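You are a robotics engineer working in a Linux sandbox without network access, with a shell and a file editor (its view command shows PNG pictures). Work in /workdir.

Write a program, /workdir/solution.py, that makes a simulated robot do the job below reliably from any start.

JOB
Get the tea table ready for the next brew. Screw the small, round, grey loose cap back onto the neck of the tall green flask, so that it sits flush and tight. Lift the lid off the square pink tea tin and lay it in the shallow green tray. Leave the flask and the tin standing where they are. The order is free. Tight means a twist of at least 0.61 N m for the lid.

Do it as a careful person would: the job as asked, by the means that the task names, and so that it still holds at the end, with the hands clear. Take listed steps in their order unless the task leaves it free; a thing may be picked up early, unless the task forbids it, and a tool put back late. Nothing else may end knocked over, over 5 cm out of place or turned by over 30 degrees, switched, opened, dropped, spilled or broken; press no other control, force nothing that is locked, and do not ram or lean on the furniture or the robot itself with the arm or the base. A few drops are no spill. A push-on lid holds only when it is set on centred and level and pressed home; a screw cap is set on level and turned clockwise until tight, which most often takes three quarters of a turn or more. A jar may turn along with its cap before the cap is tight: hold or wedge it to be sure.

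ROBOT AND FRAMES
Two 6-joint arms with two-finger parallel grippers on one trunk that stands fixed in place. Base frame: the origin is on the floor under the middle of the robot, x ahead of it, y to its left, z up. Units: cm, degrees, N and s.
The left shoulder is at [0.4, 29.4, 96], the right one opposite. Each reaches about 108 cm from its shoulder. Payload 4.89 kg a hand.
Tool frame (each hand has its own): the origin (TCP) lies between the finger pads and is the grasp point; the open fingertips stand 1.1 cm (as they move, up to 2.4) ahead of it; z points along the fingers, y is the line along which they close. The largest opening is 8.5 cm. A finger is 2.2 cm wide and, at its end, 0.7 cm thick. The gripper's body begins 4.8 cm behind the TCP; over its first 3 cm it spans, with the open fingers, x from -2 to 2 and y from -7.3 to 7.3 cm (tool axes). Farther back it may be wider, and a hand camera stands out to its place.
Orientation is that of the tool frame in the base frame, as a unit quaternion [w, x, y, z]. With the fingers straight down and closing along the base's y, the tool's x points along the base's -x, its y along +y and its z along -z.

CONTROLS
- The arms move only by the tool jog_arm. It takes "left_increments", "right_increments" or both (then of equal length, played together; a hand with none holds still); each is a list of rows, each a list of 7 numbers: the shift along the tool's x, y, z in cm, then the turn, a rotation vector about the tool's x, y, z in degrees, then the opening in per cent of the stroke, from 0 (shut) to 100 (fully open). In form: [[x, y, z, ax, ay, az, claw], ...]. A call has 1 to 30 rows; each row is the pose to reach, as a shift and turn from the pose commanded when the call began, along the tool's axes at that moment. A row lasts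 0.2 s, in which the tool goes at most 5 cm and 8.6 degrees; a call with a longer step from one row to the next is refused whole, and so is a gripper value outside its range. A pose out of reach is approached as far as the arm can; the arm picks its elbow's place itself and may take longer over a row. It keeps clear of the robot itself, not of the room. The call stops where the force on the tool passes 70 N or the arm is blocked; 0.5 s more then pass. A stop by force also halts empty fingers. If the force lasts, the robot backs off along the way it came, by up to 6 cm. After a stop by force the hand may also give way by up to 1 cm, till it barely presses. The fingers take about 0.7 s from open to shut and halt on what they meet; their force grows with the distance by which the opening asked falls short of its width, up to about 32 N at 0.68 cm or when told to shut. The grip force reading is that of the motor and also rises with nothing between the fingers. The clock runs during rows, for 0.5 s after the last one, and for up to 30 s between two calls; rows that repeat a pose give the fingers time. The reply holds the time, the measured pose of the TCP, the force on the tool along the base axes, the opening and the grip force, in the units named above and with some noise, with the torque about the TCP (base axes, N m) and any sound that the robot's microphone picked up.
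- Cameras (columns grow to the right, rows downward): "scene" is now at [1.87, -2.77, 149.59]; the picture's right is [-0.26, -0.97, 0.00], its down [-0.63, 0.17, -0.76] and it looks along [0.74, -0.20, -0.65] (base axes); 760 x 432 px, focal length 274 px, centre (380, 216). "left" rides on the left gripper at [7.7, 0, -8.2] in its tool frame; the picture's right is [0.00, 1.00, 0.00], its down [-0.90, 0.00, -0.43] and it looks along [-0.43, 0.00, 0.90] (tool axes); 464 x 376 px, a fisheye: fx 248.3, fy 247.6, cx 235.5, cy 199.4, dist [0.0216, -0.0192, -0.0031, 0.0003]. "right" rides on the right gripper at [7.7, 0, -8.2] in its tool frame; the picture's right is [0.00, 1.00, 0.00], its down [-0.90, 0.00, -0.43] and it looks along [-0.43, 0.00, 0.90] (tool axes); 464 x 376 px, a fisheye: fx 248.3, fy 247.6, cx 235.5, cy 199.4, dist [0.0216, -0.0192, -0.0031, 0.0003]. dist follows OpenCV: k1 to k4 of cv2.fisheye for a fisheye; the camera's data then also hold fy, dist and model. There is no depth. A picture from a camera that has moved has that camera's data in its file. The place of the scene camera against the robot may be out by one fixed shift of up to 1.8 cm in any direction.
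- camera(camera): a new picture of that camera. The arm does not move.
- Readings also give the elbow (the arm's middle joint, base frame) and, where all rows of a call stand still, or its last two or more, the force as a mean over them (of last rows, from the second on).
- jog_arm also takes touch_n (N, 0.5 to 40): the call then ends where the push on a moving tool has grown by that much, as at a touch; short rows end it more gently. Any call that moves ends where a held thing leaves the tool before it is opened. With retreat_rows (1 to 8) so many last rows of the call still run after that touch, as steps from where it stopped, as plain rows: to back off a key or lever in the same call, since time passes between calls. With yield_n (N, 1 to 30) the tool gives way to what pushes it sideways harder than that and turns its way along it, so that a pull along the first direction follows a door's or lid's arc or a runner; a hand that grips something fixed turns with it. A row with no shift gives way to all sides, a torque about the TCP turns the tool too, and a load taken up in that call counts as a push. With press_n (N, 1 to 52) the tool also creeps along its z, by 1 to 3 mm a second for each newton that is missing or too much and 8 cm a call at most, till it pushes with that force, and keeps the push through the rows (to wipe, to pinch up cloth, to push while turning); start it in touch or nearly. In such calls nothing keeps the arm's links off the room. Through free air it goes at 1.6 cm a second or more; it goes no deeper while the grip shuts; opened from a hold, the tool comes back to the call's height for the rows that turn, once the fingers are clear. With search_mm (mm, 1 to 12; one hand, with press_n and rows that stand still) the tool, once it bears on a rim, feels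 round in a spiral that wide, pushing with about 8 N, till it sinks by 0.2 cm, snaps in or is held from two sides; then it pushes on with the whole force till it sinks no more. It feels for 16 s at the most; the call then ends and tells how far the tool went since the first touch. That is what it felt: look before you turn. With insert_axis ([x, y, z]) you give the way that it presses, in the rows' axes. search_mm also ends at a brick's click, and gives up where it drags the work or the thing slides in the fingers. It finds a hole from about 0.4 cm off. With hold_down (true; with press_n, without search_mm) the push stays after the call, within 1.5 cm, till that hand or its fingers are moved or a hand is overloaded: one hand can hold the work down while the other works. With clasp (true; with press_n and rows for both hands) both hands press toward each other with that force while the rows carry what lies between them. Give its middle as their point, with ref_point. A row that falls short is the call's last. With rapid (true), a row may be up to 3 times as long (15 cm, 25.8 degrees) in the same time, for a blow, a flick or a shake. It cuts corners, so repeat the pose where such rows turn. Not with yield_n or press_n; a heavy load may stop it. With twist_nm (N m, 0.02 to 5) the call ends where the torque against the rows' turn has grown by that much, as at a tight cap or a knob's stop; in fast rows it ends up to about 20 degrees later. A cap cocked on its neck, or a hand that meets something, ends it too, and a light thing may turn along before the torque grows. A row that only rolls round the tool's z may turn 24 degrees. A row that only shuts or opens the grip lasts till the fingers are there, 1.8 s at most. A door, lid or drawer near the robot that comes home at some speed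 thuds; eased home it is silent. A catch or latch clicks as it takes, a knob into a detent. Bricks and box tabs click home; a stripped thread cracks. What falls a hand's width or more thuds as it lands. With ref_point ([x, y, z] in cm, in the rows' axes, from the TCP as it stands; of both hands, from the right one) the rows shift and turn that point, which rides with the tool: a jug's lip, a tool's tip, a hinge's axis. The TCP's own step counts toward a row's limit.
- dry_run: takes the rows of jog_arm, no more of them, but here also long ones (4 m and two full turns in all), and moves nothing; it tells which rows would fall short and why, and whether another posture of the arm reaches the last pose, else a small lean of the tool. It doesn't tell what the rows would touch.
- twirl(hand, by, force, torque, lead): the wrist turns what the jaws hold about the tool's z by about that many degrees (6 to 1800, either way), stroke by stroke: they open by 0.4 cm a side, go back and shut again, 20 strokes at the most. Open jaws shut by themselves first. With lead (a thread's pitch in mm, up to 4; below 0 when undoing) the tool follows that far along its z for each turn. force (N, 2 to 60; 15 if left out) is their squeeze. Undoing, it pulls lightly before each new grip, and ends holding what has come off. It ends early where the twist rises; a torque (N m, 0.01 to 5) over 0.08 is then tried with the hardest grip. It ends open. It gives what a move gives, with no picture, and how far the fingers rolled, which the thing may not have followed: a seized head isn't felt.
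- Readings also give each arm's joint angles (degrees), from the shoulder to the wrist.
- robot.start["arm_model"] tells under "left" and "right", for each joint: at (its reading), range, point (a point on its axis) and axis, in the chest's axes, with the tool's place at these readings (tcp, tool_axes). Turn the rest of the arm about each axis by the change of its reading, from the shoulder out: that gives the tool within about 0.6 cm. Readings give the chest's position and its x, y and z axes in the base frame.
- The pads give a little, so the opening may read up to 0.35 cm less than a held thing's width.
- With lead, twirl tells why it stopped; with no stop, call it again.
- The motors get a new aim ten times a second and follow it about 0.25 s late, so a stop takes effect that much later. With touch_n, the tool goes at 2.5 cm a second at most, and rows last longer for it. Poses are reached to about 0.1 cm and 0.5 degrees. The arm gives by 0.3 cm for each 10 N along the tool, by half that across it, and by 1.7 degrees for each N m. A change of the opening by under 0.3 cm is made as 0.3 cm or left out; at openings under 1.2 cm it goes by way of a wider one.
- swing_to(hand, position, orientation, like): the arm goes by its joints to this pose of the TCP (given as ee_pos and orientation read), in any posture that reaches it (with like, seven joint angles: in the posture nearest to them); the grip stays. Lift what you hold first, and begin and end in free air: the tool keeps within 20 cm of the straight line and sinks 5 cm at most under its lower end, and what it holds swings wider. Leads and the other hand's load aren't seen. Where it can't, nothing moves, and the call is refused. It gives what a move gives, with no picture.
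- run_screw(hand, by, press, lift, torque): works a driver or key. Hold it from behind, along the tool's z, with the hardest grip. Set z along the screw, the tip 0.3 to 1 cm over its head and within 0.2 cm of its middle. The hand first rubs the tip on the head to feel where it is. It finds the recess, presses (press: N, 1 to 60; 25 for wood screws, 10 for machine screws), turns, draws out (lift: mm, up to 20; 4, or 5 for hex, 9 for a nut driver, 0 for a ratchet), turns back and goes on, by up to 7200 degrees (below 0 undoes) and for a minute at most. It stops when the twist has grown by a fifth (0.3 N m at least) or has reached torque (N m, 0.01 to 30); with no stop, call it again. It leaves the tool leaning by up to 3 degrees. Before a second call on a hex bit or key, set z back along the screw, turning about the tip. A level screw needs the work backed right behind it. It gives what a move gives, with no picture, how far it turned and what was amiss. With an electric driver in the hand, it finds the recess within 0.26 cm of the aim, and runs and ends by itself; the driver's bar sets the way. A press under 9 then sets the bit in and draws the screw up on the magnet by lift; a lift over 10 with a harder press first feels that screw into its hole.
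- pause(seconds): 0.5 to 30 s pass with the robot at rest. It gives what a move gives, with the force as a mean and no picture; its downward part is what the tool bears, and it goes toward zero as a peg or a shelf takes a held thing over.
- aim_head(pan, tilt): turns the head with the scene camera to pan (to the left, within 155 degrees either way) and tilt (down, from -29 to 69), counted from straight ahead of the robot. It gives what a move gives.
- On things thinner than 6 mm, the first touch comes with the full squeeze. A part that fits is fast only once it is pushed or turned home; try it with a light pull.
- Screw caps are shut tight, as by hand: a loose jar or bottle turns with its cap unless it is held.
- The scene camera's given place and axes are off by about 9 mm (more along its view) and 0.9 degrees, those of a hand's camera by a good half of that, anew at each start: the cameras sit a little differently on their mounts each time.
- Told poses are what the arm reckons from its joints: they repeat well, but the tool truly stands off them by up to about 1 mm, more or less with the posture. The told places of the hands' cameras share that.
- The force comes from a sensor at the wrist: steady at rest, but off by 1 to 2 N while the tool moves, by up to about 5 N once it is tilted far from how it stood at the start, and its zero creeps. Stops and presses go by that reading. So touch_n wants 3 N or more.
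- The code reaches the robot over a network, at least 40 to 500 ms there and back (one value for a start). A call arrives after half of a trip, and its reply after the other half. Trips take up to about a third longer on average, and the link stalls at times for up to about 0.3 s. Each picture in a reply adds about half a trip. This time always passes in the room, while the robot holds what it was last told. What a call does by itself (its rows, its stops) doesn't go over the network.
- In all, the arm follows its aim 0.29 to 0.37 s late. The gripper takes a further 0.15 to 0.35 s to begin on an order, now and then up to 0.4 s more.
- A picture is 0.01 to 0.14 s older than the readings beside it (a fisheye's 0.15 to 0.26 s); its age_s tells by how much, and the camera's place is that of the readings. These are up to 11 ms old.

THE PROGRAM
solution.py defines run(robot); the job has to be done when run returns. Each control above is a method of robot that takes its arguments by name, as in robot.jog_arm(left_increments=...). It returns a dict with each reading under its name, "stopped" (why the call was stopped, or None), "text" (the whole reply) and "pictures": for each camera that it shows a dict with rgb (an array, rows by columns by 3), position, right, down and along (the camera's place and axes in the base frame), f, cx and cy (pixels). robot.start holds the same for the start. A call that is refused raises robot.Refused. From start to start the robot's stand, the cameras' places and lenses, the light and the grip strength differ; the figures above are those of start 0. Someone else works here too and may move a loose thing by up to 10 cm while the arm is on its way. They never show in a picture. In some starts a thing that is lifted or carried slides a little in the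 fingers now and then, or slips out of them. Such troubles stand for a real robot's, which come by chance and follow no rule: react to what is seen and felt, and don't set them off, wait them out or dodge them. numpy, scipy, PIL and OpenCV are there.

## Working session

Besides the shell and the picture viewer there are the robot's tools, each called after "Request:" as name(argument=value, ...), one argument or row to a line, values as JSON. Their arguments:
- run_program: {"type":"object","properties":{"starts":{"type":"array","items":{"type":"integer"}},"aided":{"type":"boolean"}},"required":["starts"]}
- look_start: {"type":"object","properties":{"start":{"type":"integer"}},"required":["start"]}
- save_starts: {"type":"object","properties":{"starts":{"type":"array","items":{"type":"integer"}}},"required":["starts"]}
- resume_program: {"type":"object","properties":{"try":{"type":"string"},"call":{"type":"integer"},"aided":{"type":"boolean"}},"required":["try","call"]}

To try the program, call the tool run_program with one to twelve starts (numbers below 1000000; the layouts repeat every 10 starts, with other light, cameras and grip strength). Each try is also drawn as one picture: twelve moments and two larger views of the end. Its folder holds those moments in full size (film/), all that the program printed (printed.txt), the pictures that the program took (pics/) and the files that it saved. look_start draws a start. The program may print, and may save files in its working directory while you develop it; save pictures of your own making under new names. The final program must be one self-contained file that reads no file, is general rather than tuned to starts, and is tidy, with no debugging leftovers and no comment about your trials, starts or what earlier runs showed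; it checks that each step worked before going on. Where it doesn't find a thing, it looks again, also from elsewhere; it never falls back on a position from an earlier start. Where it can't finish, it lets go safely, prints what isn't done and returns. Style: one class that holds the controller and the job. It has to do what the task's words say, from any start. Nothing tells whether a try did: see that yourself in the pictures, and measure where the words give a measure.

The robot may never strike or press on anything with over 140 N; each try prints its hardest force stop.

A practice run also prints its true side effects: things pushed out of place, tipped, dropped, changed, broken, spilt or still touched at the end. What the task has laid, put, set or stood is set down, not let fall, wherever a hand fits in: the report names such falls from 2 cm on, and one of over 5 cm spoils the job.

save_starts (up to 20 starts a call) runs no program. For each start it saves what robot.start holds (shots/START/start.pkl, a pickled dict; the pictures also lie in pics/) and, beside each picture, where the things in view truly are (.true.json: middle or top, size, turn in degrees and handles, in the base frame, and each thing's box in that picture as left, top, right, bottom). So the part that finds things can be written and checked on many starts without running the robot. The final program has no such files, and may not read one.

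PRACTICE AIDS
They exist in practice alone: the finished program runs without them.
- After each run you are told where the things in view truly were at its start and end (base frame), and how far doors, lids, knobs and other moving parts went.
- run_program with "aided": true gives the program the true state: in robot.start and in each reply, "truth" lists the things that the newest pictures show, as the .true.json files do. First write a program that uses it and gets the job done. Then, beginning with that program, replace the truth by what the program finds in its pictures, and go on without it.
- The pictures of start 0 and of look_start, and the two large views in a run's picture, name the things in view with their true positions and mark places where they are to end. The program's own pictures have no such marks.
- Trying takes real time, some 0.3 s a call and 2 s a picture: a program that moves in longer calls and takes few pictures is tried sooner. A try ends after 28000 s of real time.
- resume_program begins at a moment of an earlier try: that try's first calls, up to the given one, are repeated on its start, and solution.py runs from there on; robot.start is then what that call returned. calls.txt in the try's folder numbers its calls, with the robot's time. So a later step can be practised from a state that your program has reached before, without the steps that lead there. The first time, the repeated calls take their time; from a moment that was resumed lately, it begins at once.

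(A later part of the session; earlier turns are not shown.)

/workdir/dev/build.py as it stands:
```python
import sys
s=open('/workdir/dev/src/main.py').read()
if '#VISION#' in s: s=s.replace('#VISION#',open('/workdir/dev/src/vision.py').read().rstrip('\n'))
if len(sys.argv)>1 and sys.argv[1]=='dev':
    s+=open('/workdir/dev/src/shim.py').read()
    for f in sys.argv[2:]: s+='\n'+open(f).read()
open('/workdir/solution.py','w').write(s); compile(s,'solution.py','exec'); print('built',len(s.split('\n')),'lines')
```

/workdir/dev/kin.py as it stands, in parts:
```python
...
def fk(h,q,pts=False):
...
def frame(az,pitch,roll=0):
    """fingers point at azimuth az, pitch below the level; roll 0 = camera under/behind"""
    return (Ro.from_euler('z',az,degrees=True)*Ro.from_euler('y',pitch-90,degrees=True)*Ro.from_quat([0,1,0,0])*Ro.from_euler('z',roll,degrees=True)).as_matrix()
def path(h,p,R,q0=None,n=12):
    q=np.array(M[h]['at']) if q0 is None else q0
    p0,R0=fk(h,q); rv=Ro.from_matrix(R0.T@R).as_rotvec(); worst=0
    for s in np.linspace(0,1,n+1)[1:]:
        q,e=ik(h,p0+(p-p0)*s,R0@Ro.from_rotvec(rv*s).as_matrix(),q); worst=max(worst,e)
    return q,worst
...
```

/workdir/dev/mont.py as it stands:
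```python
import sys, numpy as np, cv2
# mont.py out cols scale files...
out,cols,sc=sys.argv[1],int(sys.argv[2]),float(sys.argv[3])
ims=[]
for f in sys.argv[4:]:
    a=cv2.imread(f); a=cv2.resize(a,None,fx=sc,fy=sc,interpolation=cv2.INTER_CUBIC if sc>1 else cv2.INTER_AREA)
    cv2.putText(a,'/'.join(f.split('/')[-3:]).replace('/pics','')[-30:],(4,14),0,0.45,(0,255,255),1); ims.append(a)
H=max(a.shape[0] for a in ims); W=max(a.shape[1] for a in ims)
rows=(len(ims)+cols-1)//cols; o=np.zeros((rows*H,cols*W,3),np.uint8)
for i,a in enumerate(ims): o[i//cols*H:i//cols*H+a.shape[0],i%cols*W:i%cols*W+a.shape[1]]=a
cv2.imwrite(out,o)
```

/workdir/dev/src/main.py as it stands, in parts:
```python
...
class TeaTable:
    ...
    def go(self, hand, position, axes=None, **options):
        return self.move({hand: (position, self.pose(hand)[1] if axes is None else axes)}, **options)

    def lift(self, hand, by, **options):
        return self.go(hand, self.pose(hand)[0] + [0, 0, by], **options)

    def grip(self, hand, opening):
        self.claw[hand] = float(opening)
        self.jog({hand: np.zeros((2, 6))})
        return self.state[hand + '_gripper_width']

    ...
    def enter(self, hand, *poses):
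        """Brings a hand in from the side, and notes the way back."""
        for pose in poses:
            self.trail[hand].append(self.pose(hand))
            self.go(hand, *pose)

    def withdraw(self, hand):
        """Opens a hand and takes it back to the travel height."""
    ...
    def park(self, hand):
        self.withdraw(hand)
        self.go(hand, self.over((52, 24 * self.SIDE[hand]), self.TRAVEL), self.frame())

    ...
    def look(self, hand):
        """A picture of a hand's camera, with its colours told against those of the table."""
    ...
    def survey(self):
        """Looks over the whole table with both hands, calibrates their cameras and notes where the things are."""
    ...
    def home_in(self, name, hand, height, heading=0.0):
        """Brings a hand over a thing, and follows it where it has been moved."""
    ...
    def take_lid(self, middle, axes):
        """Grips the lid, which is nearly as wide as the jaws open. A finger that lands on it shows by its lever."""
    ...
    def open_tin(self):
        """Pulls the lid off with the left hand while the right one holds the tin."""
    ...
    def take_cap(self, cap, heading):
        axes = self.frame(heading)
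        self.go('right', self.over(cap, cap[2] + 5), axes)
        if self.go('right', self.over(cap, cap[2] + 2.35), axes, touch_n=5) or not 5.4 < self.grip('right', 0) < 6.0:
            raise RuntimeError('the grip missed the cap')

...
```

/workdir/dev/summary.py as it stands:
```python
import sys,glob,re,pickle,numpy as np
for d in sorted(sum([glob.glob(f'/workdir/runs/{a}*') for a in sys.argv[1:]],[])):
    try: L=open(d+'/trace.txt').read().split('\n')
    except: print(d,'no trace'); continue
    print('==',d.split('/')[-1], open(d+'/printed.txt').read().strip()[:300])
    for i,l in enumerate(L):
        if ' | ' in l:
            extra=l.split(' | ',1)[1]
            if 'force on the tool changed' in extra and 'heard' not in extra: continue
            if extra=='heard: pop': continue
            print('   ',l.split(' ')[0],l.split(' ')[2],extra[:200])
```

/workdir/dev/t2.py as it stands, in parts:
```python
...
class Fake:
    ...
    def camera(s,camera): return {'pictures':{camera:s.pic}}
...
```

Request:
run_program(
  starts=[4,5,12,16,17,18,19,20,21,22],
  aided=true,
)

```text
start 4: the program ran to its end; ended at 240 s after 117 calls; force stops 0; side effects: none; picture: runs/016_start4/film.png
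truly, at the start (base frame, cm): tea flask middle [70.0, -10.0, 92.9], turned 0.0 degrees; tea tin middle [72.0, 10.0, 85.6], turned 0.0 degrees
truly, at the end (base frame, cm): tea flask middle [70.0, -10.2, 92.9], turned -1.0 degrees; tea tin middle [72.0, 9.9, 85.6], turned 0.0 degrees; lid middle [70.0, -10.2, 105.3], turned 97.0 degrees; lid middle [68.0, 26.9, 81.3], turned -90.0 degrees; kit tray middle [68.0, 27.0, 81.5], turned 0.0 degrees; mug middle [95.0, 2.0, 84.7], turned 20.0 degrees; kettle lid middle [83.1, 61.5, 101.5], turned to -0.0 degrees (shut 0.0, open 82.0); mug middle [96.0, 28.0, 84.7], turned -60.0 degrees; kettle switch middle [73.3, 56.3, 83.8], turned to 0.0 degrees (shut 0.0, open 14.0); mug middle [98.0, 15.0, 84.7], turned -20.0 degrees; kettle middle [83.0, 58.7, 91.4], turned -90.0 degrees
truly, parts that move: kettle lid turns from 0 (shut) to 82 (open) degrees: -0 at the start, -0 to -0 on the way, -0 at the end; kettle switch turns from 0 (shut) to 14 (open) degrees: 0 at the start, 0 to 0 on the way, 0 at the end; first aid drawer slides from 0 (shut) to 312 (open) mm: 0 at the start, 0 to 0 on the way, 0 at the end; tea drawer slides from 0 (shut) to 312 (open) mm: 0 at the start, 0 to 0 on the way, 0 at the end

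start 5: the program ran to its end; ended at 222 s after 116 calls; force stops 0; side effects: none; picture: runs/016_start5/film.png
truly, at the start (base frame, cm): tea flask middle [75.0, -10.0, 92.9], turned 0.0 degrees; tea tin middle [77.0, 10.0, 85.6], turned 0.0 degrees; lid middle [77.0, 10.0, 90.7], turned 0.0 degrees
truly, at the end (base frame, cm): tea flask middle [75.2, -10.1, 92.9], turned 0.0 degrees; tea tin middle [77.0, 9.9, 85.6], turned 0.0 degrees; lid middle [75.2, -10.1, 105.3], turned 101.0 degrees; lid middle [73.0, 26.9, 81.3], turned -90.0 degrees; kit tray middle [73.0, 27.0, 81.5], turned 0.0 degrees; mug middle [100.0, 2.0, 84.7], turned 20.0 degrees; kettle lid middle [88.1, 61.5, 101.5], turned to -0.0 degrees (shut 0.0, open 82.0); mug middle [101.0, 28.0, 84.7], turned -60.0 degrees; kettle switch middle [78.3, 56.3, 83.8], turned to 0.0 degrees (shut 0.0, open 14.0); mug middle [103.0, 15.0, 84.7], turned -20.0 degrees; kettle middle [88.0, 58.7, 91.4], turned -90.0 degrees; first aid drawer middle [72.0, -9.5, 66.8], slid to 0.0 (shut 0.0, open 31.2)
truly, parts that move: kettle lid turns from 0 (shut) to 82 (open) degrees: -0 at the start, -0 to -0 on the way, -0 at the end; kettle switch turns from 0 (shut) to 14 (open) degrees: 0 at the start, 0 to 0 on the way, 0 at the end; first aid drawer slides from 0 (shut) to 312 (open) mm: 0 at the start, 0 to 0 on the way, 0 at the end; tea drawer slides from 0 (shut) to 312 (open) mm: 0 at the start, 0 to 0 on the way, 0 at the end

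start 12: the program ran to its end; ended at 216 s after 112 calls; force stops 0; side effects: none; picture: runs/016_start12/film.png
truly, at the start (base frame, cm): tea flask middle [75.0, -10.0, 92.9], turned 0.0 degrees; tea tin middle [77.0, 10.0, 85.6], turned 0.0 degrees
truly, at the end (base frame, cm): tea flask middle [75.1, -10.2, 92.9], turned 0.0 degrees; tea tin middle [77.0, 10.2, 85.6], turned 0.0 degrees; lid middle [75.1, -10.2, 105.3], turned 101.0 degrees; lid middle [73.0, 27.0, 81.3], turned -90.0 degrees; kit tray middle [73.0, 27.0, 81.5], turned 0.0 degrees; mug middle [100.0, 2.0, 84.7], turned 20.0 degrees; kettle lid middle [88.1, 61.5, 101.5], turned to -0.0 degrees (shut 0.0, open 82.0); mug middle [101.0, 28.0, 84.7], turned -60.0 degrees; kettle switch middle [78.3, 56.3, 83.8], turned to 0.0 degrees (shut 0.0, open 14.0); mug middle [103.0, 15.0, 84.7], turned -20.0 degrees; kettle middle [88.0, 58.7, 91.4], turned -90.0 degrees
truly, parts that move: kettle lid turns from 0 (shut) to 82 (open) degrees: -0 at the start, -0 to -0 on the way, -0 at the end; kettle switch turns from 0 (shut) to 14 (open) degrees: 0 at the start, 0 to 0 on the way, 0 at the end; first aid drawer slides from 0 (shut) to 312 (open) mm: 0 at the start, 0 to 0 on the way, 0 at the end; tea drawer slides from 0 (shut) to 312 (open) mm: 0 at the start, 0 to 0 on the way, 0 at the end

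start 16: the program ran to its end; ended at 214 s after 117 calls; force stops 0; side effects: none; picture: runs/016_start16/film.png
truly, at the start (base frame, cm): tea flask middle [75.0, -15.0, 92.9], turned 0.0 degrees; tea tin middle [77.0, 5.0, 85.6], turned 0.0 degrees; lid middle [77.0, 5.0, 90.7], turned 0.0 degrees
truly, at the end (base frame, cm): tea flask middle [75.1, -15.2, 92.9], turned 0.0 degrees; tea tin middle [77.1, 5.1, 85.6], turned -1.0 degrees; lid middle [75.1, -15.2, 105.3], turned 101.0 degrees; lid middle [73.0, 22.0, 81.3], turned -90.0 degrees; kit tray middle [73.0, 22.0, 81.5], turned 0.0 degrees; mug middle [100.0, -3.0, 84.7], turned 20.0 degrees; kettle lid middle [88.1, 56.5, 101.5], turned to -0.0 degrees (shut 0.0, open 82.0); mug middle [101.0, 23.0, 84.7], turned -60.0 degrees; kettle switch middle [78.3, 51.3, 83.8], turned to 0.0 degrees (shut 0.0, open 14.0); mug middle [103.0, 10.0, 84.7], turned -20.0 degrees; kettle middle [88.0, 53.7, 91.4], turned -90.0 degrees; first aid drawer middle [72.0, -14.5, 66.8], slid to 0.0 (shut 0.0, open 31.2)
truly, parts that move: kettle lid turns from 0 (shut) to 82 (open) degrees: -0 at the start, -0 to -0 on the way, -0 at the end; kettle switch turns from 0 (shut) to 14 (open) degrees: 0 at the start, 0 to 0 on the way, 0 at the end; first aid drawer slides from 0 (shut) to 312 (open) mm: 0 at the start, 0 to 0 on the way, 0 at the end; tea drawer slides from 0 (shut) to 312 (open) mm: 0 at the start, 0 to 0 on the way, 0 at the end

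start 17: the program ran to its end; ended at 237 s after 118 calls; force stops 0; side effects: none; picture: runs/016_start17/film.png
truly, at the start (base frame, cm): tea flask middle [70.0, -10.0, 92.9], turned 0.0 degrees; tea tin middle [72.0, 10.0, 85.6], turned 0.0 degrees
truly, at the end (base frame, cm): tea flask middle [70.0, -10.1, 92.9], turned -1.0 degrees; tea tin middle [72.0, 10.1, 85.6], turned 0.0 degrees; lid middle [70.0, -10.1, 105.3], turned 99.0 degrees; lid middle [67.9, 27.0, 81.3], turned -90.0 degrees; kit tray middle [68.0, 27.0, 81.5], turned 0.0 degrees; mug middle [95.0, 2.0, 84.7], turned 20.0 degrees; kettle lid middle [83.1, 61.5, 101.5], turned to -0.0 degrees (shut 0.0, open 82.0); mug middle [96.0, 28.0, 84.7], turned -60.0 degrees; kettle switch middle [73.3, 56.3, 83.8], turned to 0.0 degrees (shut 0.0, open 14.0); mug middle [98.0, 15.0, 84.7], turned -20.0 degrees; kettle middle [83.0, 58.7, 91.4], turned -90.0 degrees
truly, parts that move: kettle lid turns from 0 (shut) to 82 (open) degrees: -0 at the start, -0 to -0 on the way, -0 at the end; kettle switch turns from 0 (shut) to 14 (open) degrees: 0 at the start, 0 to 0 on the way, 0 at the end; first aid drawer slides from 0 (shut) to 312 (open) mm: 0 at the start, 0 to 0 on the way, 0 at the end; tea drawer slides from 0 (shut) to 312 (open) mm: 0 at the start, 0 to 0 on the way, 0 at the end

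start 18: the program ran to its end; ended at 211 s after 111 calls; force stops 0; side effects: none; picture: runs/016_start18/film.png
truly, at the start (base frame, cm): tea flask middle [75.0, -10.0, 92.9], turned 0.0 degrees; tea tin middle [77.0, 10.0, 85.6], turned 0.0 degrees
truly, at the end (base frame, cm): tea flask middle [75.1, -10.0, 92.9], turned -1.0 degrees; tea tin middle [77.0, 10.0, 85.6], turned 0.0 degrees; lid middle [75.1, -10.0, 105.3], turned 99.0 degrees; lid middle [73.0, 27.0, 81.3], turned -90.0 degrees; kit tray middle [73.0, 27.0, 81.5], turned 0.0 degrees; mug middle [100.0, 2.0, 84.7], turned 20.0 degrees; kettle lid middle [88.1, 61.5, 101.5], turned to -0.0 degrees (shut 0.0, open 82.0); mug middle [101.0, 28.0, 84.7], turned -60.0 degrees; kettle switch middle [78.3, 56.3, 83.8], turned to 0.0 degrees (shut 0.0, open 14.0); mug middle [103.0, 15.0, 84.7], turned -20.0 degrees; kettle middle [88.0, 58.7, 91.4], turned -90.0 degrees
truly, parts that move: kettle lid turns from 0 (shut) to 82 (open) degrees: -0 at the start, -0 to -0 on the way, -0 at the end; kettle switch turns from 0 (shut) to 14 (open) degrees: 0 at the start, 0 to 0 on the way, 0 at the end; first aid drawer slides from 0 (shut) to 312 (open) mm: 0 at the start, 0 to 0 on the way, 0 at the end; tea drawer slides from 0 (shut) to 312 (open) mm: 0 at the start, 0 to 0 on the way, 0 at the end

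start 19: the program ran to its end; ended at 220 s after 113 calls; force stops 0; side effects: none; picture: runs/016_start19/film.png
truly, at the start (base frame, cm): tea flask middle [75.0, -15.0, 92.9], turned 0.0 degrees; tea tin middle [77.0, 5.0, 85.6], turned 0.0 degrees; lid middle [77.0, 5.0, 90.7], turned 0.0 degrees; kit tray middle [73.0, 22.0, 81.5], turned 0.0 degrees
truly, at the end (base frame, cm): tea flask middle [75.1, -15.1, 92.9], turned 0.0 degrees; tea tin middle [77.0, 5.1, 85.6], turned 0.0 degrees; lid middle [75.1, -15.1, 105.3], turned 99.0 degrees; lid middle [72.9, 22.0, 81.3], turned -91.0 degrees; kit tray middle [73.0, 22.0, 81.5], turned 0.0 degrees; mug middle [100.0, -3.0, 84.7], turned 20.0 degrees; kettle lid middle [88.1, 56.5, 101.5], turned to -0.0 degrees (shut 0.0, open 82.0); mug middle [101.0, 23.0, 84.7], turned -60.0 degrees; kettle switch middle [78.3, 51.3, 83.8], turned to 0.0 degrees (shut 0.0, open 14.0); mug middle [103.0, 10.0, 84.7], turned -20.0 degrees; kettle middle [88.0, 53.7, 91.4], turned -90.0 degrees
truly, parts that move: kettle lid turns from 0 (shut) to 82 (open) degrees: -0 at the start, -0 to -0 on the way, -0 at the end; kettle switch turns from 0 (shut) to 14 (open) degrees: 0 at the start, 0 to 0 on the way, 0 at the end; first aid drawer slides from 0 (shut) to 312 (open) mm: 0 at the start, 0 to 0 on the way, 0 at the end; tea drawer slides from 0 (shut) to 312 (open) mm: 0 at the start, 0 to 0 on the way, 0 at the end

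start 20: the program ran to its end; ended at 233 s after 113 calls; force stops 0; side effects: none; picture: runs/016_start20/film.png
truly, at the start (base frame, cm): tea flask middle [75.0, -15.0, 92.9], turned 0.0 degrees; tea tin middle [77.0, 5.0, 85.6], turned 0.0 degrees
truly, at the end (base frame, cm): tea flask middle [75.0, -15.2, 92.9], turned 0.0 degrees; tea tin middle [77.1, 5.0, 85.6], turned -1.0 degrees; lid middle [75.0, -15.2, 105.3], turned 99.0 degrees; lid middle [73.0, 22.1, 81.3], turned -90.0 degrees; kit tray middle [73.0, 22.0, 81.5], turned 0.0 degrees; mug middle [100.0, -3.0, 84.7], turned 20.0 degrees; kettle lid middle [88.1, 56.5, 101.5], turned to -0.0 degrees (shut 0.0, open 82.0); mug middle [101.0, 23.0, 84.7], turned -60.0 degrees; kettle switch middle [78.3, 51.3, 83.8], turned to 0.0 degrees (shut 0.0, open 14.0); mug middle [103.0, 10.0, 84.7], turned -20.0 degrees; kettle middle [88.0, 53.7, 91.4], turned -90.0 degrees
truly, parts that move: kettle lid turns from 0 (shut) to 82 (open) degrees: -0 at the start, -0 to -0 on the way, -0 at the end; kettle switch turns from 0 (shut) to 14 (open) degrees: 0 at the start, 0 to 0 on the way, 0 at the end; first aid drawer slides from 0 (shut) to 312 (open) mm: 0 at the start, 0 to 0 on the way, 0 at the end; tea drawer slides from 0 (shut) to 312 (open) mm: 0 at the start, 0 to 0 on the way, 0 at the end

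start 21: the program ran to its end; ended at 231 s after 111 calls; force stops 0; side effects: none; picture: runs/016_start21/film.png
truly, at the start (base frame, cm): tea flask middle [70.0, -10.0, 92.9], turned 0.0 degrees; tea tin middle [72.0, 10.0, 85.6], turned 0.0 degrees; lid middle [72.0, 10.0, 90.7], turned 0.0 degrees
truly, at the end (base frame, cm): tea flask middle [70.1, -10.0, 92.9], turned 0.0 degrees; tea tin middle [72.0, 10.1, 85.6], turned 0.0 degrees; lid middle [70.1, -10.0, 105.3], turned 101.0 degrees; lid middle [68.1, 27.1, 81.3], turned -91.0 degrees; kit tray middle [68.0, 27.0, 81.5], turned 0.0 degrees; mug middle [95.0, 2.0, 84.7], turned 20.0 degrees; kettle lid middle [83.1, 61.5, 101.5], turned to -0.0 degrees (shut 0.0, open 82.0); mug middle [96.0, 28.0, 84.7], turned -60.0 degrees; kettle switch middle [73.3, 56.3, 83.8], turned to 0.0 degrees (shut 0.0, open 14.0); mug middle [98.0, 15.0, 84.7], turned -20.0 degrees; kettle middle [83.0, 58.7, 91.4], turned -90.0 degrees
truly, parts that move: kettle lid turns from 0 (shut) to 82 (open) degrees: -0 at the start, -0 to -0 on the way, -0 at the end; kettle switch turns from 0 (shut) to 14 (open) degrees: 0 at the start, 0 to 0 on the way, 0 at the end; first aid drawer slides from 0 (shut) to 312 (open) mm: 0 at the start, 0 to 0 on the way, 0 at the end; tea drawer slides from 0 (shut) to 312 (open) mm: 0 at the start, 0 to 0 on the way, 0 at the end

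start 22: the program ran to its end; ended at 201 s after 115 calls; force stops 0; side effects: none; picture: runs/016_start22/film.png
truly, at the start (base frame, cm): tea flask middle [75.0, -10.0, 92.9], turned 0.0 degrees; tea tin middle [77.0, 10.0, 85.6], turned 0.0 degrees; lid middle [77.0, 10.0, 90.7], turned 0.0 degrees
truly, at the end (base frame, cm): tea flask middle [75.1, -10.0, 92.9], turned 0.0 degrees; tea tin middle [77.1, 9.8, 85.6], turned -1.0 degrees; lid middle [75.1, -10.0, 105.3], turned 100.0 degrees; lid middle [73.2, 26.9, 81.3], turned -90.0 degrees; kit tray middle [73.0, 27.0, 81.5], turned 0.0 degrees; mug middle [100.0, 2.0, 84.7], turned 20.0 degrees; kettle lid middle [88.1, 61.5, 101.5], turned to -0.0 degrees (shut 0.0, open 82.0); mug middle [101.0, 28.0, 84.7], turned -60.0 degrees; kettle switch middle [78.3, 56.3, 83.8], turned to 0.0 degrees (shut 0.0, open 14.0); mug middle [103.0, 15.0, 84.7], turned -20.0 degrees; kettle middle [88.0, 58.7, 91.4], turned -90.0 degrees
truly, parts that move: kettle lid turns from 0 (shut) to 82 (open) degrees: -0 at the start, -0 to -0 on the way, -0 at the end; kettle switch turns from 0 (shut) to 14 (open) degrees: 0 at the start, 0 to 0 on the way, 0 at the end; first aid drawer slides from 0 (shut) to 312 (open) mm: 0 at the start, 0 to 0 on the way, 0 at the end; tea drawer slides from 0 (shut) to 312 (open) mm: 0 at the start, 0 to 0 on the way, 0 at the end
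```

```bash
cd /workdir; python dev/summary.py 016; for s in 4 5 12 16 17 18 19 20 21 22; do echo == $s; grep -E "TRUE \('lid', \(5.8|fetch_cap.*touch_n|fit \['flask" runs/016_start$s/trace.txt | cut -c1-130 | sed 's/move<go<//; s/<screw_cap//' | tail -n 6; grep "tighten" runs/016_start$s/trace.txt | grep -o "T\[[^]]*\]" | awk -F, '{printf "%s", $3}' | tr -d ']'; echo; done; for s in 4 16 18 20; do ls runs/016_start$s/pics/*right.png | tail -n 6 | sed -n '1p;3p;4p;6p'; done > /tmp/l; python dev/mont.py m.png 4 0.7 $(cat /tmp/l)
```

```text
== 016_start12 
== 016_start16 
    77 press<screw_cap the right tool went since the first touch: [0.02, -0.03, 0.0]
== 016_start17 
    77 press<screw_cap the right tool went since the first touch: [-0.12, 0.05, -0.41]
== 016_start18 
== 016_start19 
== 016_start20 
    77 press<screw_cap the right tool went since the first touch: [-0.15, -0.37, 0.05]
== 016_start21 
    77 press<screw_cap the right tool went since the first touch: [0.0, -0.02, 0.01]
== 016_start22 
== 016_start4 
    77 press<screw_cap the right tool went since the first touch: [-0.17, -0.03, 0.02]
== 016_start5 
    77 press<screw_cap the right tool went since the first touch: [0.03, -0.15, 0.02]
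== 4
     fit ['flask'] [[70.08, -10.19, 0.0, 2.81, 0.0, 0.0], 0.54]
60 t122.0 take_cap<fetch_cap  {'touch_n': 5} R [74.81, -25.06, 82.24] F[-0.1, 0.1, 0.4] T[-0.03, -0.01, 0.04] w8
65 t133.3 fetch_cap  {'touch_n': 4} R [70.08, -10.16, 107.93] F[-0.2, 0.4, 0.9] T[-0.03, -0.02, 0.03] w5.72 g27.
      TRUE ('lid', (5.8, 5.8, 1.8)) (70.0, -10.1, 105.5, -2.0, 0)
      TRUE ('lid', (5.8, 5.8, 1.8)) (70.1, -10.1, 105.6, -2.0, 0)
      TRUE ('lid', (5.8, 5.8, 1.8)) (70.0, -10.2, 105.3, 97.0, 0)
 0.45 0.48 0.07 0.07 0.07 0.07 0.08 0.06 0.07 0.06 0.07 0.06 0.08 0.07 0.08 0.07 0.09 0.09 0.6 0.62 0.68 0.69 0.76 0.68 0.86 0.96
== 5
     fit ['flask'] [[75.13, -10.14, 0.0, 42.13, 0.0, 0.0], 0.85]
     fit ['flask'] [[75.3, -10.12, 0.0, 8.66, 0.0, 0.0], 0.58]
60 t112.9 take_cap<fetch_cap  {'touch_n': 5} R [80.1, -25.1, 82.23] F[-0.3, -0.2, -0.2] T[0.03, -0.04, 0.0] w8.5
65 t123.6 fetch_cap  {'touch_n': 4} R [75.25, -10.1, 108.07] F[0.3, -0.3, -0.4] T[0.05, 0.03, -0.02] w5.71 g31.8
      TRUE ('lid', (5.8, 5.8, 1.8)) (75.1, -10.0, 105.6, -1.0, 0)
      TRUE ('lid', (5.8, 5.8, 1.8)) (75.2, -10.1, 105.3, 101.0, 0)
 -0.09 -0.09 -0.1 0.03 0.05 0.05 0.07 0.07 0.08 0.09 0.06 0.08 0.07 0.06 0.04 0.06 0.08 0.05 0.05 0.62 0.77 0.43 0.46 0.78 0.57
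== 12
     fit ['flask'] [[74.93, -9.97, 0.0, 24.59, 0.0, 0.0], 0.91]
     fit ['flask'] [[75.05, -10.12, 0.0, 30.76, 0.0, 0.0], 0.58]
60 t121.5 take_cap<fetch_cap  {'touch_n': 5} R [79.94, -24.89, 82.37] F[0.6, 1.2, 0.4] T[-0.17, 0.08, 0.01] w8.5
65 t133.2 fetch_cap  {'touch_n': 4} R [74.97, -10.09, 107.06] F[0.4, 1.2, -0.2] T[-0.02, 0.1, 0.02] w5.71 g36.7 
      TRUE ('lid', (5.8, 5.8, 1.8)) (75.1, -10.1, 105.6, 0.0, 0)
      TRUE ('lid', (5.8, 5.8, 1.8)) (75.1, -10.2, 105.3, 101.0, 0)
 -0.27 -0.33 0.12 0.07 0.07 0.06 0.06 0.05 0.07 0.06 0.07 0.06 0.06 0.05 0.07 0.06 0.06 0.06 0.07 0.61 0.71 0.88
== 16
     fit ['flask'] [[74.91, -14.93, 0.0, 10.0, 0.0, 0.0], 0.82]
     fit ['flask'] [[74.98, -14.94, 0.0, 1.65, 0.0, 0.0], 0.66]
60 t107.2 take_cap<fetch_cap  {'touch_n': 5} R [79.85, -29.95, 82.21] F[0.4, 0.5, 0.1] T[-0.08, 0.05, 0.0] w8.53
65 t117.4 fetch_cap  {'touch_n': 4} R [75.0, -14.92, 108.04] F[0.3, 0.3, 0.5] T[-0.06, 0.07, 0.0] w5.72 g29.7 j1
      TRUE ('lid', (5.8, 5.8, 1.8)) (75.0, -15.0, 105.6, 1.0, 0)
      TRUE ('lid', (5.8, 5.8, 1.8)) (75.1, -15.2, 105.3, 101.0, 0)
 -0.48 -0.17 -0.42 0.07 0.06 0.06 0.05 0.07 0.05 0.06 0.06 0.06 0.05 0.06 0.06 0.05 0.06 0.08 0.04 0.61 0.56 0.62 0.8 0.55 0.64 0.93
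== 17
     fit ['flask'] [[70.03, -10.12, 0.0, 21.14, 0.0, 0.0], 0.6]
60 t117.5 take_cap<fetch_cap  {'touch_n': 5} R [74.72, -25.04, 82.19] F[0.1, 0.0, 1.1] T[0.02, 0.01, 0.02] w8.51
65 t128.4 fetch_cap  {'touch_n': 4} R [69.96, -10.07, 108.01] F[0.7, 0.3, 1.9] T[-0.01, 0.08, 0.01] w5.74 g36.3 
      TRUE ('lid', (5.8, 5.8, 1.8)) (70.3, -10.1, 105.9, 1.0, 19)
      TRUE ('lid', (5.8, 5.8, 1.8)) (70.4, -10.1, 105.9, 1.0, 19)
      TRUE ('lid', (5.8, 5.8, 1.8)) (70.0, -10.1, 105.3, 99.0, 0)
 0.0 0.08 0.05 0.06 0.05 0.06 0.06 0.07 0.06 0.06 0.07 0.07 0.06 0.06 0.06 0.05 0.05 0.05 0.5 0.5 0.69 0.79 0.55 0.79 0.95
== 18
     fit ['flask'] [[75.15, -10.02, 0.0, -16.43, 0.0, 0.0], 0.86]
     fit ['flask'] [[75.28, -10.04, 0.0, -0.38, 0.0, 0.0], 0.62]
60 t120.3 take_cap<fetch_cap  {'touch_n': 5} R [80.13, -25.04, 82.33] F[0.4, -0.4, 0.0] T[0.08, 0.06, 0.02] w8.5
65 t131.7 fetch_cap  {'touch_n': 4} R [75.25, -10.05, 107.01] F[-1.2, -0.1, 0.1] T[0.03, 0.07, 0.0] w5.72 g40.1 
      TRUE ('lid', (5.8, 5.8, 1.8)) (75.1, -10.0, 105.6, 0.0, 0)
      TRUE ('lid', (5.8, 5.8, 1.8)) (75.1, -10.0, 105.3, 99.0, 0)
 -0.21 0.19 0.06 0.07 0.04 0.07 0.05 0.07 0.08 0.07 0.05 0.06 0.05 0.06 0.05 0.05 0.06 0.06 0.64 0.8 0.91
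== 19
     fit ['flask'] [[75.05, -14.96, 0.0, -12.92, 0.0, 0.0], 0.7]
60 t122.9 take_cap<fetch_cap  {'touch_n': 5} R [79.86, -30.03, 82.29] F[-0.2, -0.5, -0.1] T[0.11, -0.03, 0.03] w
65 t135.2 fetch_cap  {'touch_n': 4} R [75.02, -15.0, 106.47] F[-2.2, -1.6, 0.7] T[0.05, 0.04, 0.01] w5.73 g34.9 
      TRUE ('lid', (5.8, 5.8, 1.8)) (75.1, -15.1, 105.5, 0.0, 0)
      TRUE ('lid', (5.8, 5.8, 1.8)) (75.1, -15.1, 105.6, 0.0, 0)
      TRUE ('lid', (5.8, 5.8, 1.8)) (75.1, -15.1, 105.3, 99.0, 0)
 0.19 -0.03 -0.02 0.06 0.08 0.07 0.07 0.09 0.08 0.05 0.09 0.05 0.06 0.08 0.08 0.07 0.07 0.05 0.05 0.64 0.68 0.84 0.97
== 20
     fit ['flask'] [[75.0, -15.09, 0.0, 1.52, 0.0, 0.0], 0.88]
     fit ['flask'] [[75.15, -15.07, 0.0, -21.13, 0.0, 0.0], 0.58]
60 t120.5 take_cap<fetch_cap  {'touch_n': 5} R [80.02, -30.02, 82.31] F[0.4, 0.3, 0.2] T[-0.05, 0.07, 0.01] w8.5
65 t131.5 fetch_cap  {'touch_n': 4} R [75.17, -15.06, 108.19] F[-0.3, 0.3, 0.5] T[-0.01, -0.02, 0.01] w5.72 g30.
      TRUE ('lid', (5.8, 5.8, 1.8)) (75.0, -15.0, 105.6, -1.0, 0)
      TRUE ('lid', (5.8, 5.8, 1.8)) (75.0, -15.2, 105.3, 99.0, 0)
 0.25 0.29 0.24 0.07 0.06 0.08 0.07 0.04 0.05 0.07 0.07 0.05 0.06 0.05 0.08 0.08 0.07 0.07 0.07 0.63 0.74 0.94
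== 21
     fit ['flask'] [[70.02, -9.93, 0.0, 21.45, 0.0, 0.0], 0.84]
     fit ['flask'] [[70.19, -9.91, 0.0, 4.28, 0.0, 0.0], 0.55]
60 t120.5 take_cap<fetch_cap  {'touch_n': 5} R [75.05, -24.89, 82.42] F[0.8, -0.5, -0.3] T[0.07, 0.11, 0.0] w8.5
65 t131.8 fetch_cap  {'touch_n': 4} R [70.22, -9.94, 108.11] F[-0.4, -0.7, -0.4] T[0.01, 0.08, 0.0] w5.71 g35.7 
      TRUE ('lid', (5.8, 5.8, 1.8)) (70.1, -10.0, 105.5, 0.0, 0)
      TRUE ('lid', (5.8, 5.8, 1.8)) (70.1, -10.0, 105.3, 101.0, 0)
 -0.18 0.07 0.05 0.05 0.06 0.06 0.05 0.06 0.05 0.06 0.06 0.06 0.05 0.06 0.05 0.06 0.06 0.06 0.57 0.71 0.86
== 22
     fit ['flask'] [[75.04, -9.88, 0.0, -16.29, 0.0, 0.0], 0.95]
     fit ['flask'] [[74.98, -9.78, 0.0, -7.26, 0.0, 0.0], 0.59]
60 t109.8 take_cap<fetch_cap  {'touch_n': 5} R [79.98, -24.8, 82.36] F[0.2, -0.3, 0.1] T[0.03, 0.04, 0.01] w8.53
65 t120.9 fetch_cap  {'touch_n': 4} R [75.04, -9.86, 107.06] F[1.4, -1.1, 0.5] T[0.0, 0.08, 0.02] w5.71 g34.8 j1
      TRUE ('lid', (5.8, 5.8, 1.8)) (75.1, -10.0, 105.5, 0.0, 0)
      TRUE ('lid', (5.8, 5.8, 1.8)) (75.1, -10.0, 105.3, 100.0, 0)
 0.02 0.03 0.06 0.05 0.07 0.08 0.06 0.07 0.06 0.07 0.07 0.08 0.07 0.07 0.06 0.07 0.07 0.06 0.6 0.52 0.84 0.64 0.71 0.58 0.93
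```

View /workdir/m.png

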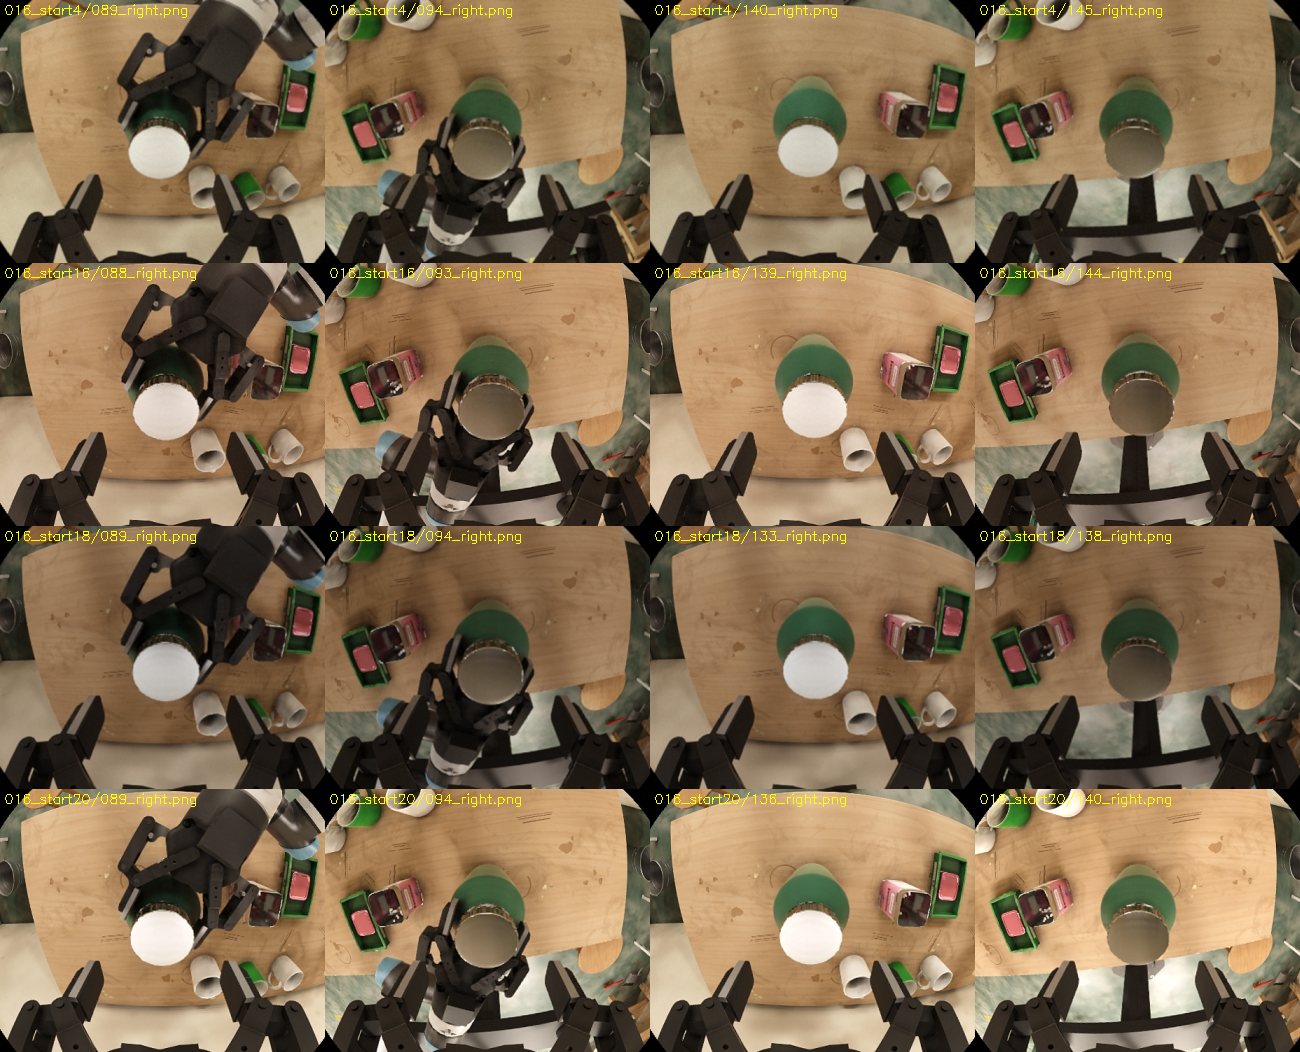

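```bash
cd /workdir; for s in 5 16; do grep "tighten" runs/016_start$s/trace.txt | tail -n 10 | cut -c1-170| sed 's/<screw_cap//'; done; grep -n "" runs/016_start5/calls.txt | sed -n '76,104p' | cut -c1-150
```

```text
93 t180.9 tighten  {'press_n': 12} R [74.98, -10.18, 106.81] F[-8.3, 7.7, 11.7] T[0.03, 0.13, 0.06] w5.75 g31.4 j38.3
94 t182.2 tighten  {'press_n': 12} R [74.99, -10.18, 106.8] F[-6.8, 9.0, 11.4] T[-0.07, 0.18, 0.08] w5.75 g31.5 j53.2
95 t183.5 tighten  {'press_n': 12} R [75.02, -10.08, 106.79] F[-7.2, 9.3, 13.7] T[0.09, 0.35, 0.05] w5.75 g32.0 j68.4
96 t184.8 tighten  {'press_n': 12} R [75.05, -10.08, 106.77] F[-4.6, 9.5, 11.1] T[0.12, 0.11, 0.05] w5.75 g31.9 j83.4
97 t186.1 tighten  {'press_n': 12} R [75.1, -10.1, 106.76] F[-3.2, 9.8, 11.4] T[0.06, 0.28, 0.62] w5.75 g31.3 j97.3
98 t187.3 tighten  {'press_n': 12} R [75.13, -10.11, 106.75] F[-3.4, 10.4, 11.1] T[0.12, 0.17, 0.77] w5.75 g31.5 j101.0
99 t188.6 tighten  {'press_n': 12} R [75.14, -10.2, 106.68] F[-1.7, 7.2, 12.1] T[0.06, 0.41, 0.43] w5.8 g31.5 j105.8
100 t189.9 tighten  {'press_n': 12} R [75.15, -10.3, 106.67] F[-2.3, 5.2, 11.6] T[0.13, 0.43, 0.46] w5.8 g31.8 j109.5
101 t191.1 tighten  {'press_n': 12} R [75.12, -10.43, 106.68] F[-4.1, 0.5, 11.9] T[0.02, 0.24, 0.78] w5.75 g31.2 j113.1
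102 t192.4 tighten  {'press_n': 12} R [75.09, -10.49, 106.64] F[-4.4, 0.0, 11.4] T[-0.05, 0.25, 0.57] w5.71 g30.1 j117.5
94 t174.1 tighten  {'press_n': 12} R [75.0, -15.01, 106.68] F[3.8, -0.1, 11.2] T[-0.11, -0.03, 0.06] w5.8 g29.6 j50.3
95 t175.3 tighten  {'press_n': 12} R [75.0, -15.02, 106.67] F[4.0, 0.3, 11.1] T[-0.19, 0.0, 0.08] w5.8 g30.1 j65.1
96 t176.5 tighten  {'press_n': 12} R [75.03, -15.03, 106.64] F[4.4, 0.4, 10.9] T[-0.11, -0.03, 0.04] w5.8 g29.8 j80.1
97 t177.6 tighten  {'press_n': 12} R [75.02, -15.02, 106.6] F[4.0, -0.4, 10.4] T[-0.06, -0.06, 0.61] w5.8 g29.5 j94.2
98 t178.8 tighten  {'press_n': 12} R [74.97, -14.91, 106.56] F[5.3, 1.3, 9.4] T[-0.12, -0.02, 0.56] w5.8 g30.2 j98.2
99 t180.1 tighten  {'press_n': 12} R [74.95, -14.81, 106.57] F[6.0, 4.2, 11.7] T[-0.1, -0.2, 0.62] w5.8 g29.0 j102.3
100 t181.3 tighten  {'press_n': 12} R [74.96, -14.86, 106.55] F[6.6, 3.1, 11.4] T[-0.16, -0.08, 0.8] w5.76 g29.9 j105.8
101 t182.4 tighten  {'press_n': 12} R [74.97, -14.76, 106.52] F[5.8, 4.3, 12.0] T[-0.08, -0.12, 0.55] w5.72 g28.8 j110.5
102 t183.6 tighten  {'press_n': 12} R [74.97, -14.88, 106.47] F[6.9, 3.7, 12.0] T[-0.04, 0.05, 0.64] w5.69 g27.5 j114.1
103 t184.8 tighten  {'press_n': 12} R [74.99, -14.89, 106.45] F[6.6, 1.9, 10.6] T[-0.13, 0.0, 0.93] w5.69 g26.6 j117.4
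76:76 142.5 s jog_arm
77:77 160.0 s jog_arm
78:78 161.6 s jog_arm
79:79 162.9 s jog_arm
80:80 164.1 s jog_arm
81:81 165.4 s jog_arm
82:82 166.7 s jog_arm
83:83 168.0 s jog_arm
84:84 169.2 s jog_arm
85:85 170.6 s jog_arm
86:86 171.8 s jog_arm
87:87 173.3 s jog_arm
88:88 174.5 s jog_arm
89:89 175.8 s jog_arm
90:90 177.1 s jog_arm
91:91 178.4 s jog_arm
92:92 179.7 s jog_arm
93:93 180.9 s jog_arm
94:94 182.2 s jog_arm
95:95 183.5 s jog_arm
96:96 184.8 s jog_arm
97:97 186.1 s jog_arm
98:98 187.3 s jog_arm
99:99 188.6 s jog_arm
100:100 189.9 s jog_arm
101:101 191.1 s jog_arm
102:102 192.4 s jog_arm
103:103 195.1 s jog_arm
104:104 196.3 s jog_arm
```

```bash
cd /workdir && cat > dev/x3.py <<'EOF'
def experiment(s):
    np.set_printoptions(suppress=True)
    s.survey()
    def flip(z):
        flask=s.places['flask']; s.park('right')
        axes=s.frame(-30,0); mid=s.over(flask,z)
        s.enter('left',(s.over(flask,s.TRAVEL)-20*axes[:,2],axes),(mid-10*axes[:,2],axes))
        s.go('left',mid,axes,touch_n=5); s.grip('left',0); s.lift('left',5)
        over=axes@Rotation.from_euler('z',174,degrees=True).as_matrix()
        s.go('left',mid+[0,0,5],over)
        s.go('left',mid+[0,0,-0.2],over,stride=.3,touch_n=4); s.grip('left',100)
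        s.go('left',mid-10*axes[:,2],over); s.withdraw('left'); s.park('left')
    flask=s.home_in('flask','right',33)
    # cap on the rim, turned over
    s.home_in('cap','right',33); cap=s.home_in('cap','right',8); s.take_cap(cap,0); s.go('right',s.over(cap,31)); s.go('right',s.over(flask,31)); s.go('right',s.over(flask,24),stride=.3,touch_n=4); s.withdraw('right'); s.look('right')
    z=s.robot.camera(camera='right')['truth']; z=[t for t in z if t['name']=='lid' and t['size'][0]<7][0]['centre'][2]-s.table
    flip(z+0.2)
    s.go('right',s.over(flask,31.8),s.frame()); s.look('right')
    s.take_cap(np.r_[flask[:2],25.8],0); s.lift('right',3); s.go('right',s.over(cap,31)); s.go('right',s.over(cap,5)); s.go('right',s.over(cap,1.5),stride=.3,touch_n=4); s.grip('right',100)
    for h in (8,33): s.go('right',s.over(cap,h)); s.look('right')
    s.park('right')
    s.home_in('tray','left',33); s.open_tin(); s.park('right'); s.lift('left',16); s.go('left',s.over(flask,31),s.frame()); s.go('left',s.over(flask,24),stride=.3,touch_n=4); s.park('left')
    flip(26.7)
    s.go('left',s.over(flask,33),s.frame()); 
    t=[t for t in s.robot.camera(camera='left')['truth'] if t['name']=='lid' and t['size'][0]>7][0]; print(t)
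    s.take_lid(np.array(t['centre'])+[0,0,.5],s.frame((t['yaw']+45)%90-45)); s.lift('left',4); P=s.places['tin'][:2]+[-12,6]
    s.go('left',s.over(P,31),s.frame()); s.go('left',s.over(P,5)); s.go('left',s.over(P,0.5),stride=.3,touch_n=4); s.grip('left',100)
    for h in (18,33):
        for a in (-60,0,60): s.go('left',s.over(P,h),s.frame(a)); s.look('left')
EOF
python dev/build.py dev dev/x3.py; python - <<'EOF'
import sys; sys.path.insert(0,'/workdir/dev')
from kin import *
np.set_printoptions(precision=1,suppress=True,linewidth=170)
for h,p,R in (('right',[80,-30,82.4],frame(0,90)),('right',[78,-24,82.4],frame(108,60)),('right',[75,5,85.7],frame(0,33)),('left',[75,-15,102],frame(-30,0)),('left',[77,5,90.4],frame(0,90))):
    q,e=path(h,np.array(p,float),R); print(h,p,q,round(e,2),[x-p for x in fk(h,q,True)[2][3:]])
EOF
```

```text
built 622 lines
right [80, -30, 82.4] [ -1.1  44.6   0.   75.5 120.1  90.   -1.1] 0.0 [array([-44.1, -11.9,  43.9]), array([-10.2, -12.5,  24.2]), array([-10. ,   0.2,  24.2]), array([-0. ,  0. , 14.2])]
right [78, -24, 82.4] [  -5.3   46.9    0.    72.8  106.9   62.7 -116.4] 0.0 [array([-41. , -20.2,  42.6]), array([ -7.1, -23.3,  23.2]), array([ -6. , -10.6,  23.2]), array([ 2.2, -6.8, 12.3])]
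right [75, 5, 85.7] [ 32.6  54.6   0.   84.6 191.6 116.8  19.2] 0.0 [array([-40.2, -27.8,  34.9]), array([-18.6, -14. ,   5.3]), array([-25.4,  -3.3,   5.3]), array([-11.9,   0. ,   7.7])]
left [75, -15, 102] [ 31.3  57.4   0.   75.8 223.3  91.3  -0. ] 0.0 [array([-38.8,  37.8,  16.9]), array([-14.4,  23. , -10. ]), array([-21. ,  12.1, -10. ]), array([-12.3,   7.1,  -0. ])]
left [77, 5, 90.4] [ 17.9  47.1   0.   58.2 105.3  90.   17.9] 0.0 [array([-41.6,  26.8,  34.5]), array([-5.6, 15.2, 24.2]), array([-9.5,  3.1, 24.2]), array([-0. , -0. , 14.2])]
```

Request:
run_program(
  starts=[3],
  aided=true,
)

```text
start 3: the program crashed; ended at 171 s after 84 calls; force stops 0; side effects: tea tin/cap is still touched; picture: runs/017_start3/film.png
truly, at the start (base frame, cm): tea flask middle [75.0, -15.0, 92.9], turned 0.0 degrees; tea tin middle [77.0, 5.0, 85.6], turned 0.0 degrees
truly, at the end (base frame, cm): tea flask middle [75.1, -15.1, 92.9], turned 0.0 degrees; tea tin middle [77.0, 5.2, 85.6], turned 0.0 degrees; lid middle [76.0, -2.5, 110.8], turned 0.0 degrees; mug middle [100.0, -3.0, 84.7], turned 20.0 degrees; kit tray middle [73.0, 22.0, 81.5], turned 0.0 degrees; mug middle [103.0, 10.0, 84.7], turned -20.0 degrees; lid middle [80.1, -29.8, 80.9], turned -59.0 degrees; mug middle [101.0, 23.0, 84.7], turned -60.0 degrees
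truly, parts that move: kettle lid turns from 0 (shut) to 82 (open) degrees: -0 at the start, -0 to -0 on the way, -0 at the end; kettle switch turns from 0 (shut) to 14 (open) degrees: 0 at the start, 0 to 0 on the way, 0 at the end; first aid drawer slides from 0 (shut) to 312 (open) mm: 0 at the start, 0 to 0 on the way, 0 at the end; tea drawer slides from 0 (shut) to 312 (open) mm: 0 at the start, 0 to 0 on the way, 0 at the end
Traceback (most recent call last):
  File "solution.py", line 588, in run
    (globals().get('experiment') or TeaTable.work)(job)
    ~~~~~~~~~~~~~~~~~~~~~~~~~~~~~~~~~~~~~~~~~~~~~~^^^^^
  File "solution.py", line 614, in experiment
    s.home_in('tray','left',33); s.open_tin(); s.park('right'); s.lift('left',16); s.go('left',s.over(flask,31),s.frame()); s.go('left',s.over(flask,24),stride=.3,touch_n=4); s.park('left')
                                                                                   ~~~~^^^^^^^^^^^^^^^^^^^^^^^^^^^^^^^^^^^
  File "solution.py", line 91, in go
    return self.move({hand: (position, self.pose(hand)[1] if axes is None else axes)}, **options)
           ~~~~~~~~~^^^^^^^^^^^^^^^^^^^^^^^^^^^^^^^^^^^^^^^^^^^^^^^^^^^^^^^^^^^^^^^^^^^^^^^^^^^^^
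  File "solution.py", line 88, in move
    return self.jog({hand: np.outer(shares, way) for hand, way in ways.items()}, **options)
           ~~~~~~~~^^^^^^^^^^^^^^^^^^^^^^^^^^^^^^^^^^^^^^^^^^^^^^^^^^^^^^^^^^^^^^^^^^^^^^^^
  File "solution.py", line 76, in jog
    raise RuntimeError('a pose is out of reach')
RuntimeError: a pose is out of reach
```

```bash
cd /workdir; grep -E "TRUE \('lid', \(5.8|touch_n" runs/017_start3/trace.txt | cut -c1-150 | head -20; ls runs/017_start3/pics/*right.png | tail -n 5 > /tmp/l; python dev/mont.py m.png 3 0.9 $(cat /tmp/l)
```

```text
23 t37.0 move<go<take_cap<experiment  {'touch_n': 5} R [79.99, -29.93, 82.18] F[-0.5, 0.0, 0.4] T[-0.01, -0.08, 0.01] w8.52 g0.1 j-0.8
27 t47.6 move<go<experiment  {'touch_n': 4} R [74.96, -14.84, 108.0] F[-0.3, 0.6, 1.0] T[-0.09, -0.01, -0.01] w5.72 g39.8 j11.3 | stopped in row 12 (r
      TRUE ('lid', (5.8, 5.8, 1.8)) (75.0, -15.0, 105.5, 0.0, 0)
35 t64.6 move<go<flip<experiment  {'touch_n': 5} L [75.02, -14.84, 105.73] F[-3.5, 1.4, 0.8] T[0.03, 0.16, 0.16] w8.52 g0.0 j0.1
39 t78.5 move<go<flip<experiment  {'touch_n': 4} L [75.03, -14.84, 106.88] F[-3.0, 1.8, 2.4] T[0.1, 0.18, 0.11] w5.68 g40.0 j-174.1 | stopped in row 1
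      TRUE ('lid', (5.8, 5.8, 1.8)) (75.2, -14.9, 106.7, -59.0, 180)
48 t99.6 move<go<take_cap<experiment  {'touch_n': 5} R [75.05, -14.93, 108.03] F[-0.3, -0.5, 0.2] T[0.06, -0.04, 0.0] w8.48 g0.0 j11.2
53 t110.7 move<go<experiment  {'touch_n': 4} R [79.97, -29.83, 82.21] F[-0.7, 0.4, 1.2] T[-0.07, -0.05, 0.0] w5.76 g39.2 j-0.8 | stopped in row 11 (ri
      TRUE ('lid', (5.8, 5.8, 1.8)) (80.1, -29.8, 80.9, -59.0, 180)
68 t134.2 move<go<take_lid<open_tin<experiment  {'touch_n': 4} L [77.19, 5.09, 90.24] F[-0.2, 0.2, 0.7] T[-0.02, -0.04, 0.0] w8.52 g0.0 j17.0
73 t148.8 move<go<open_tin<experiment  {'touch_n': 6} R [75.47, 5.18, 85.53] F[-1.6, -0.4, -2.9] T[0.1, -0.46, 0.06] w8.52 g0.1 j19.7
```

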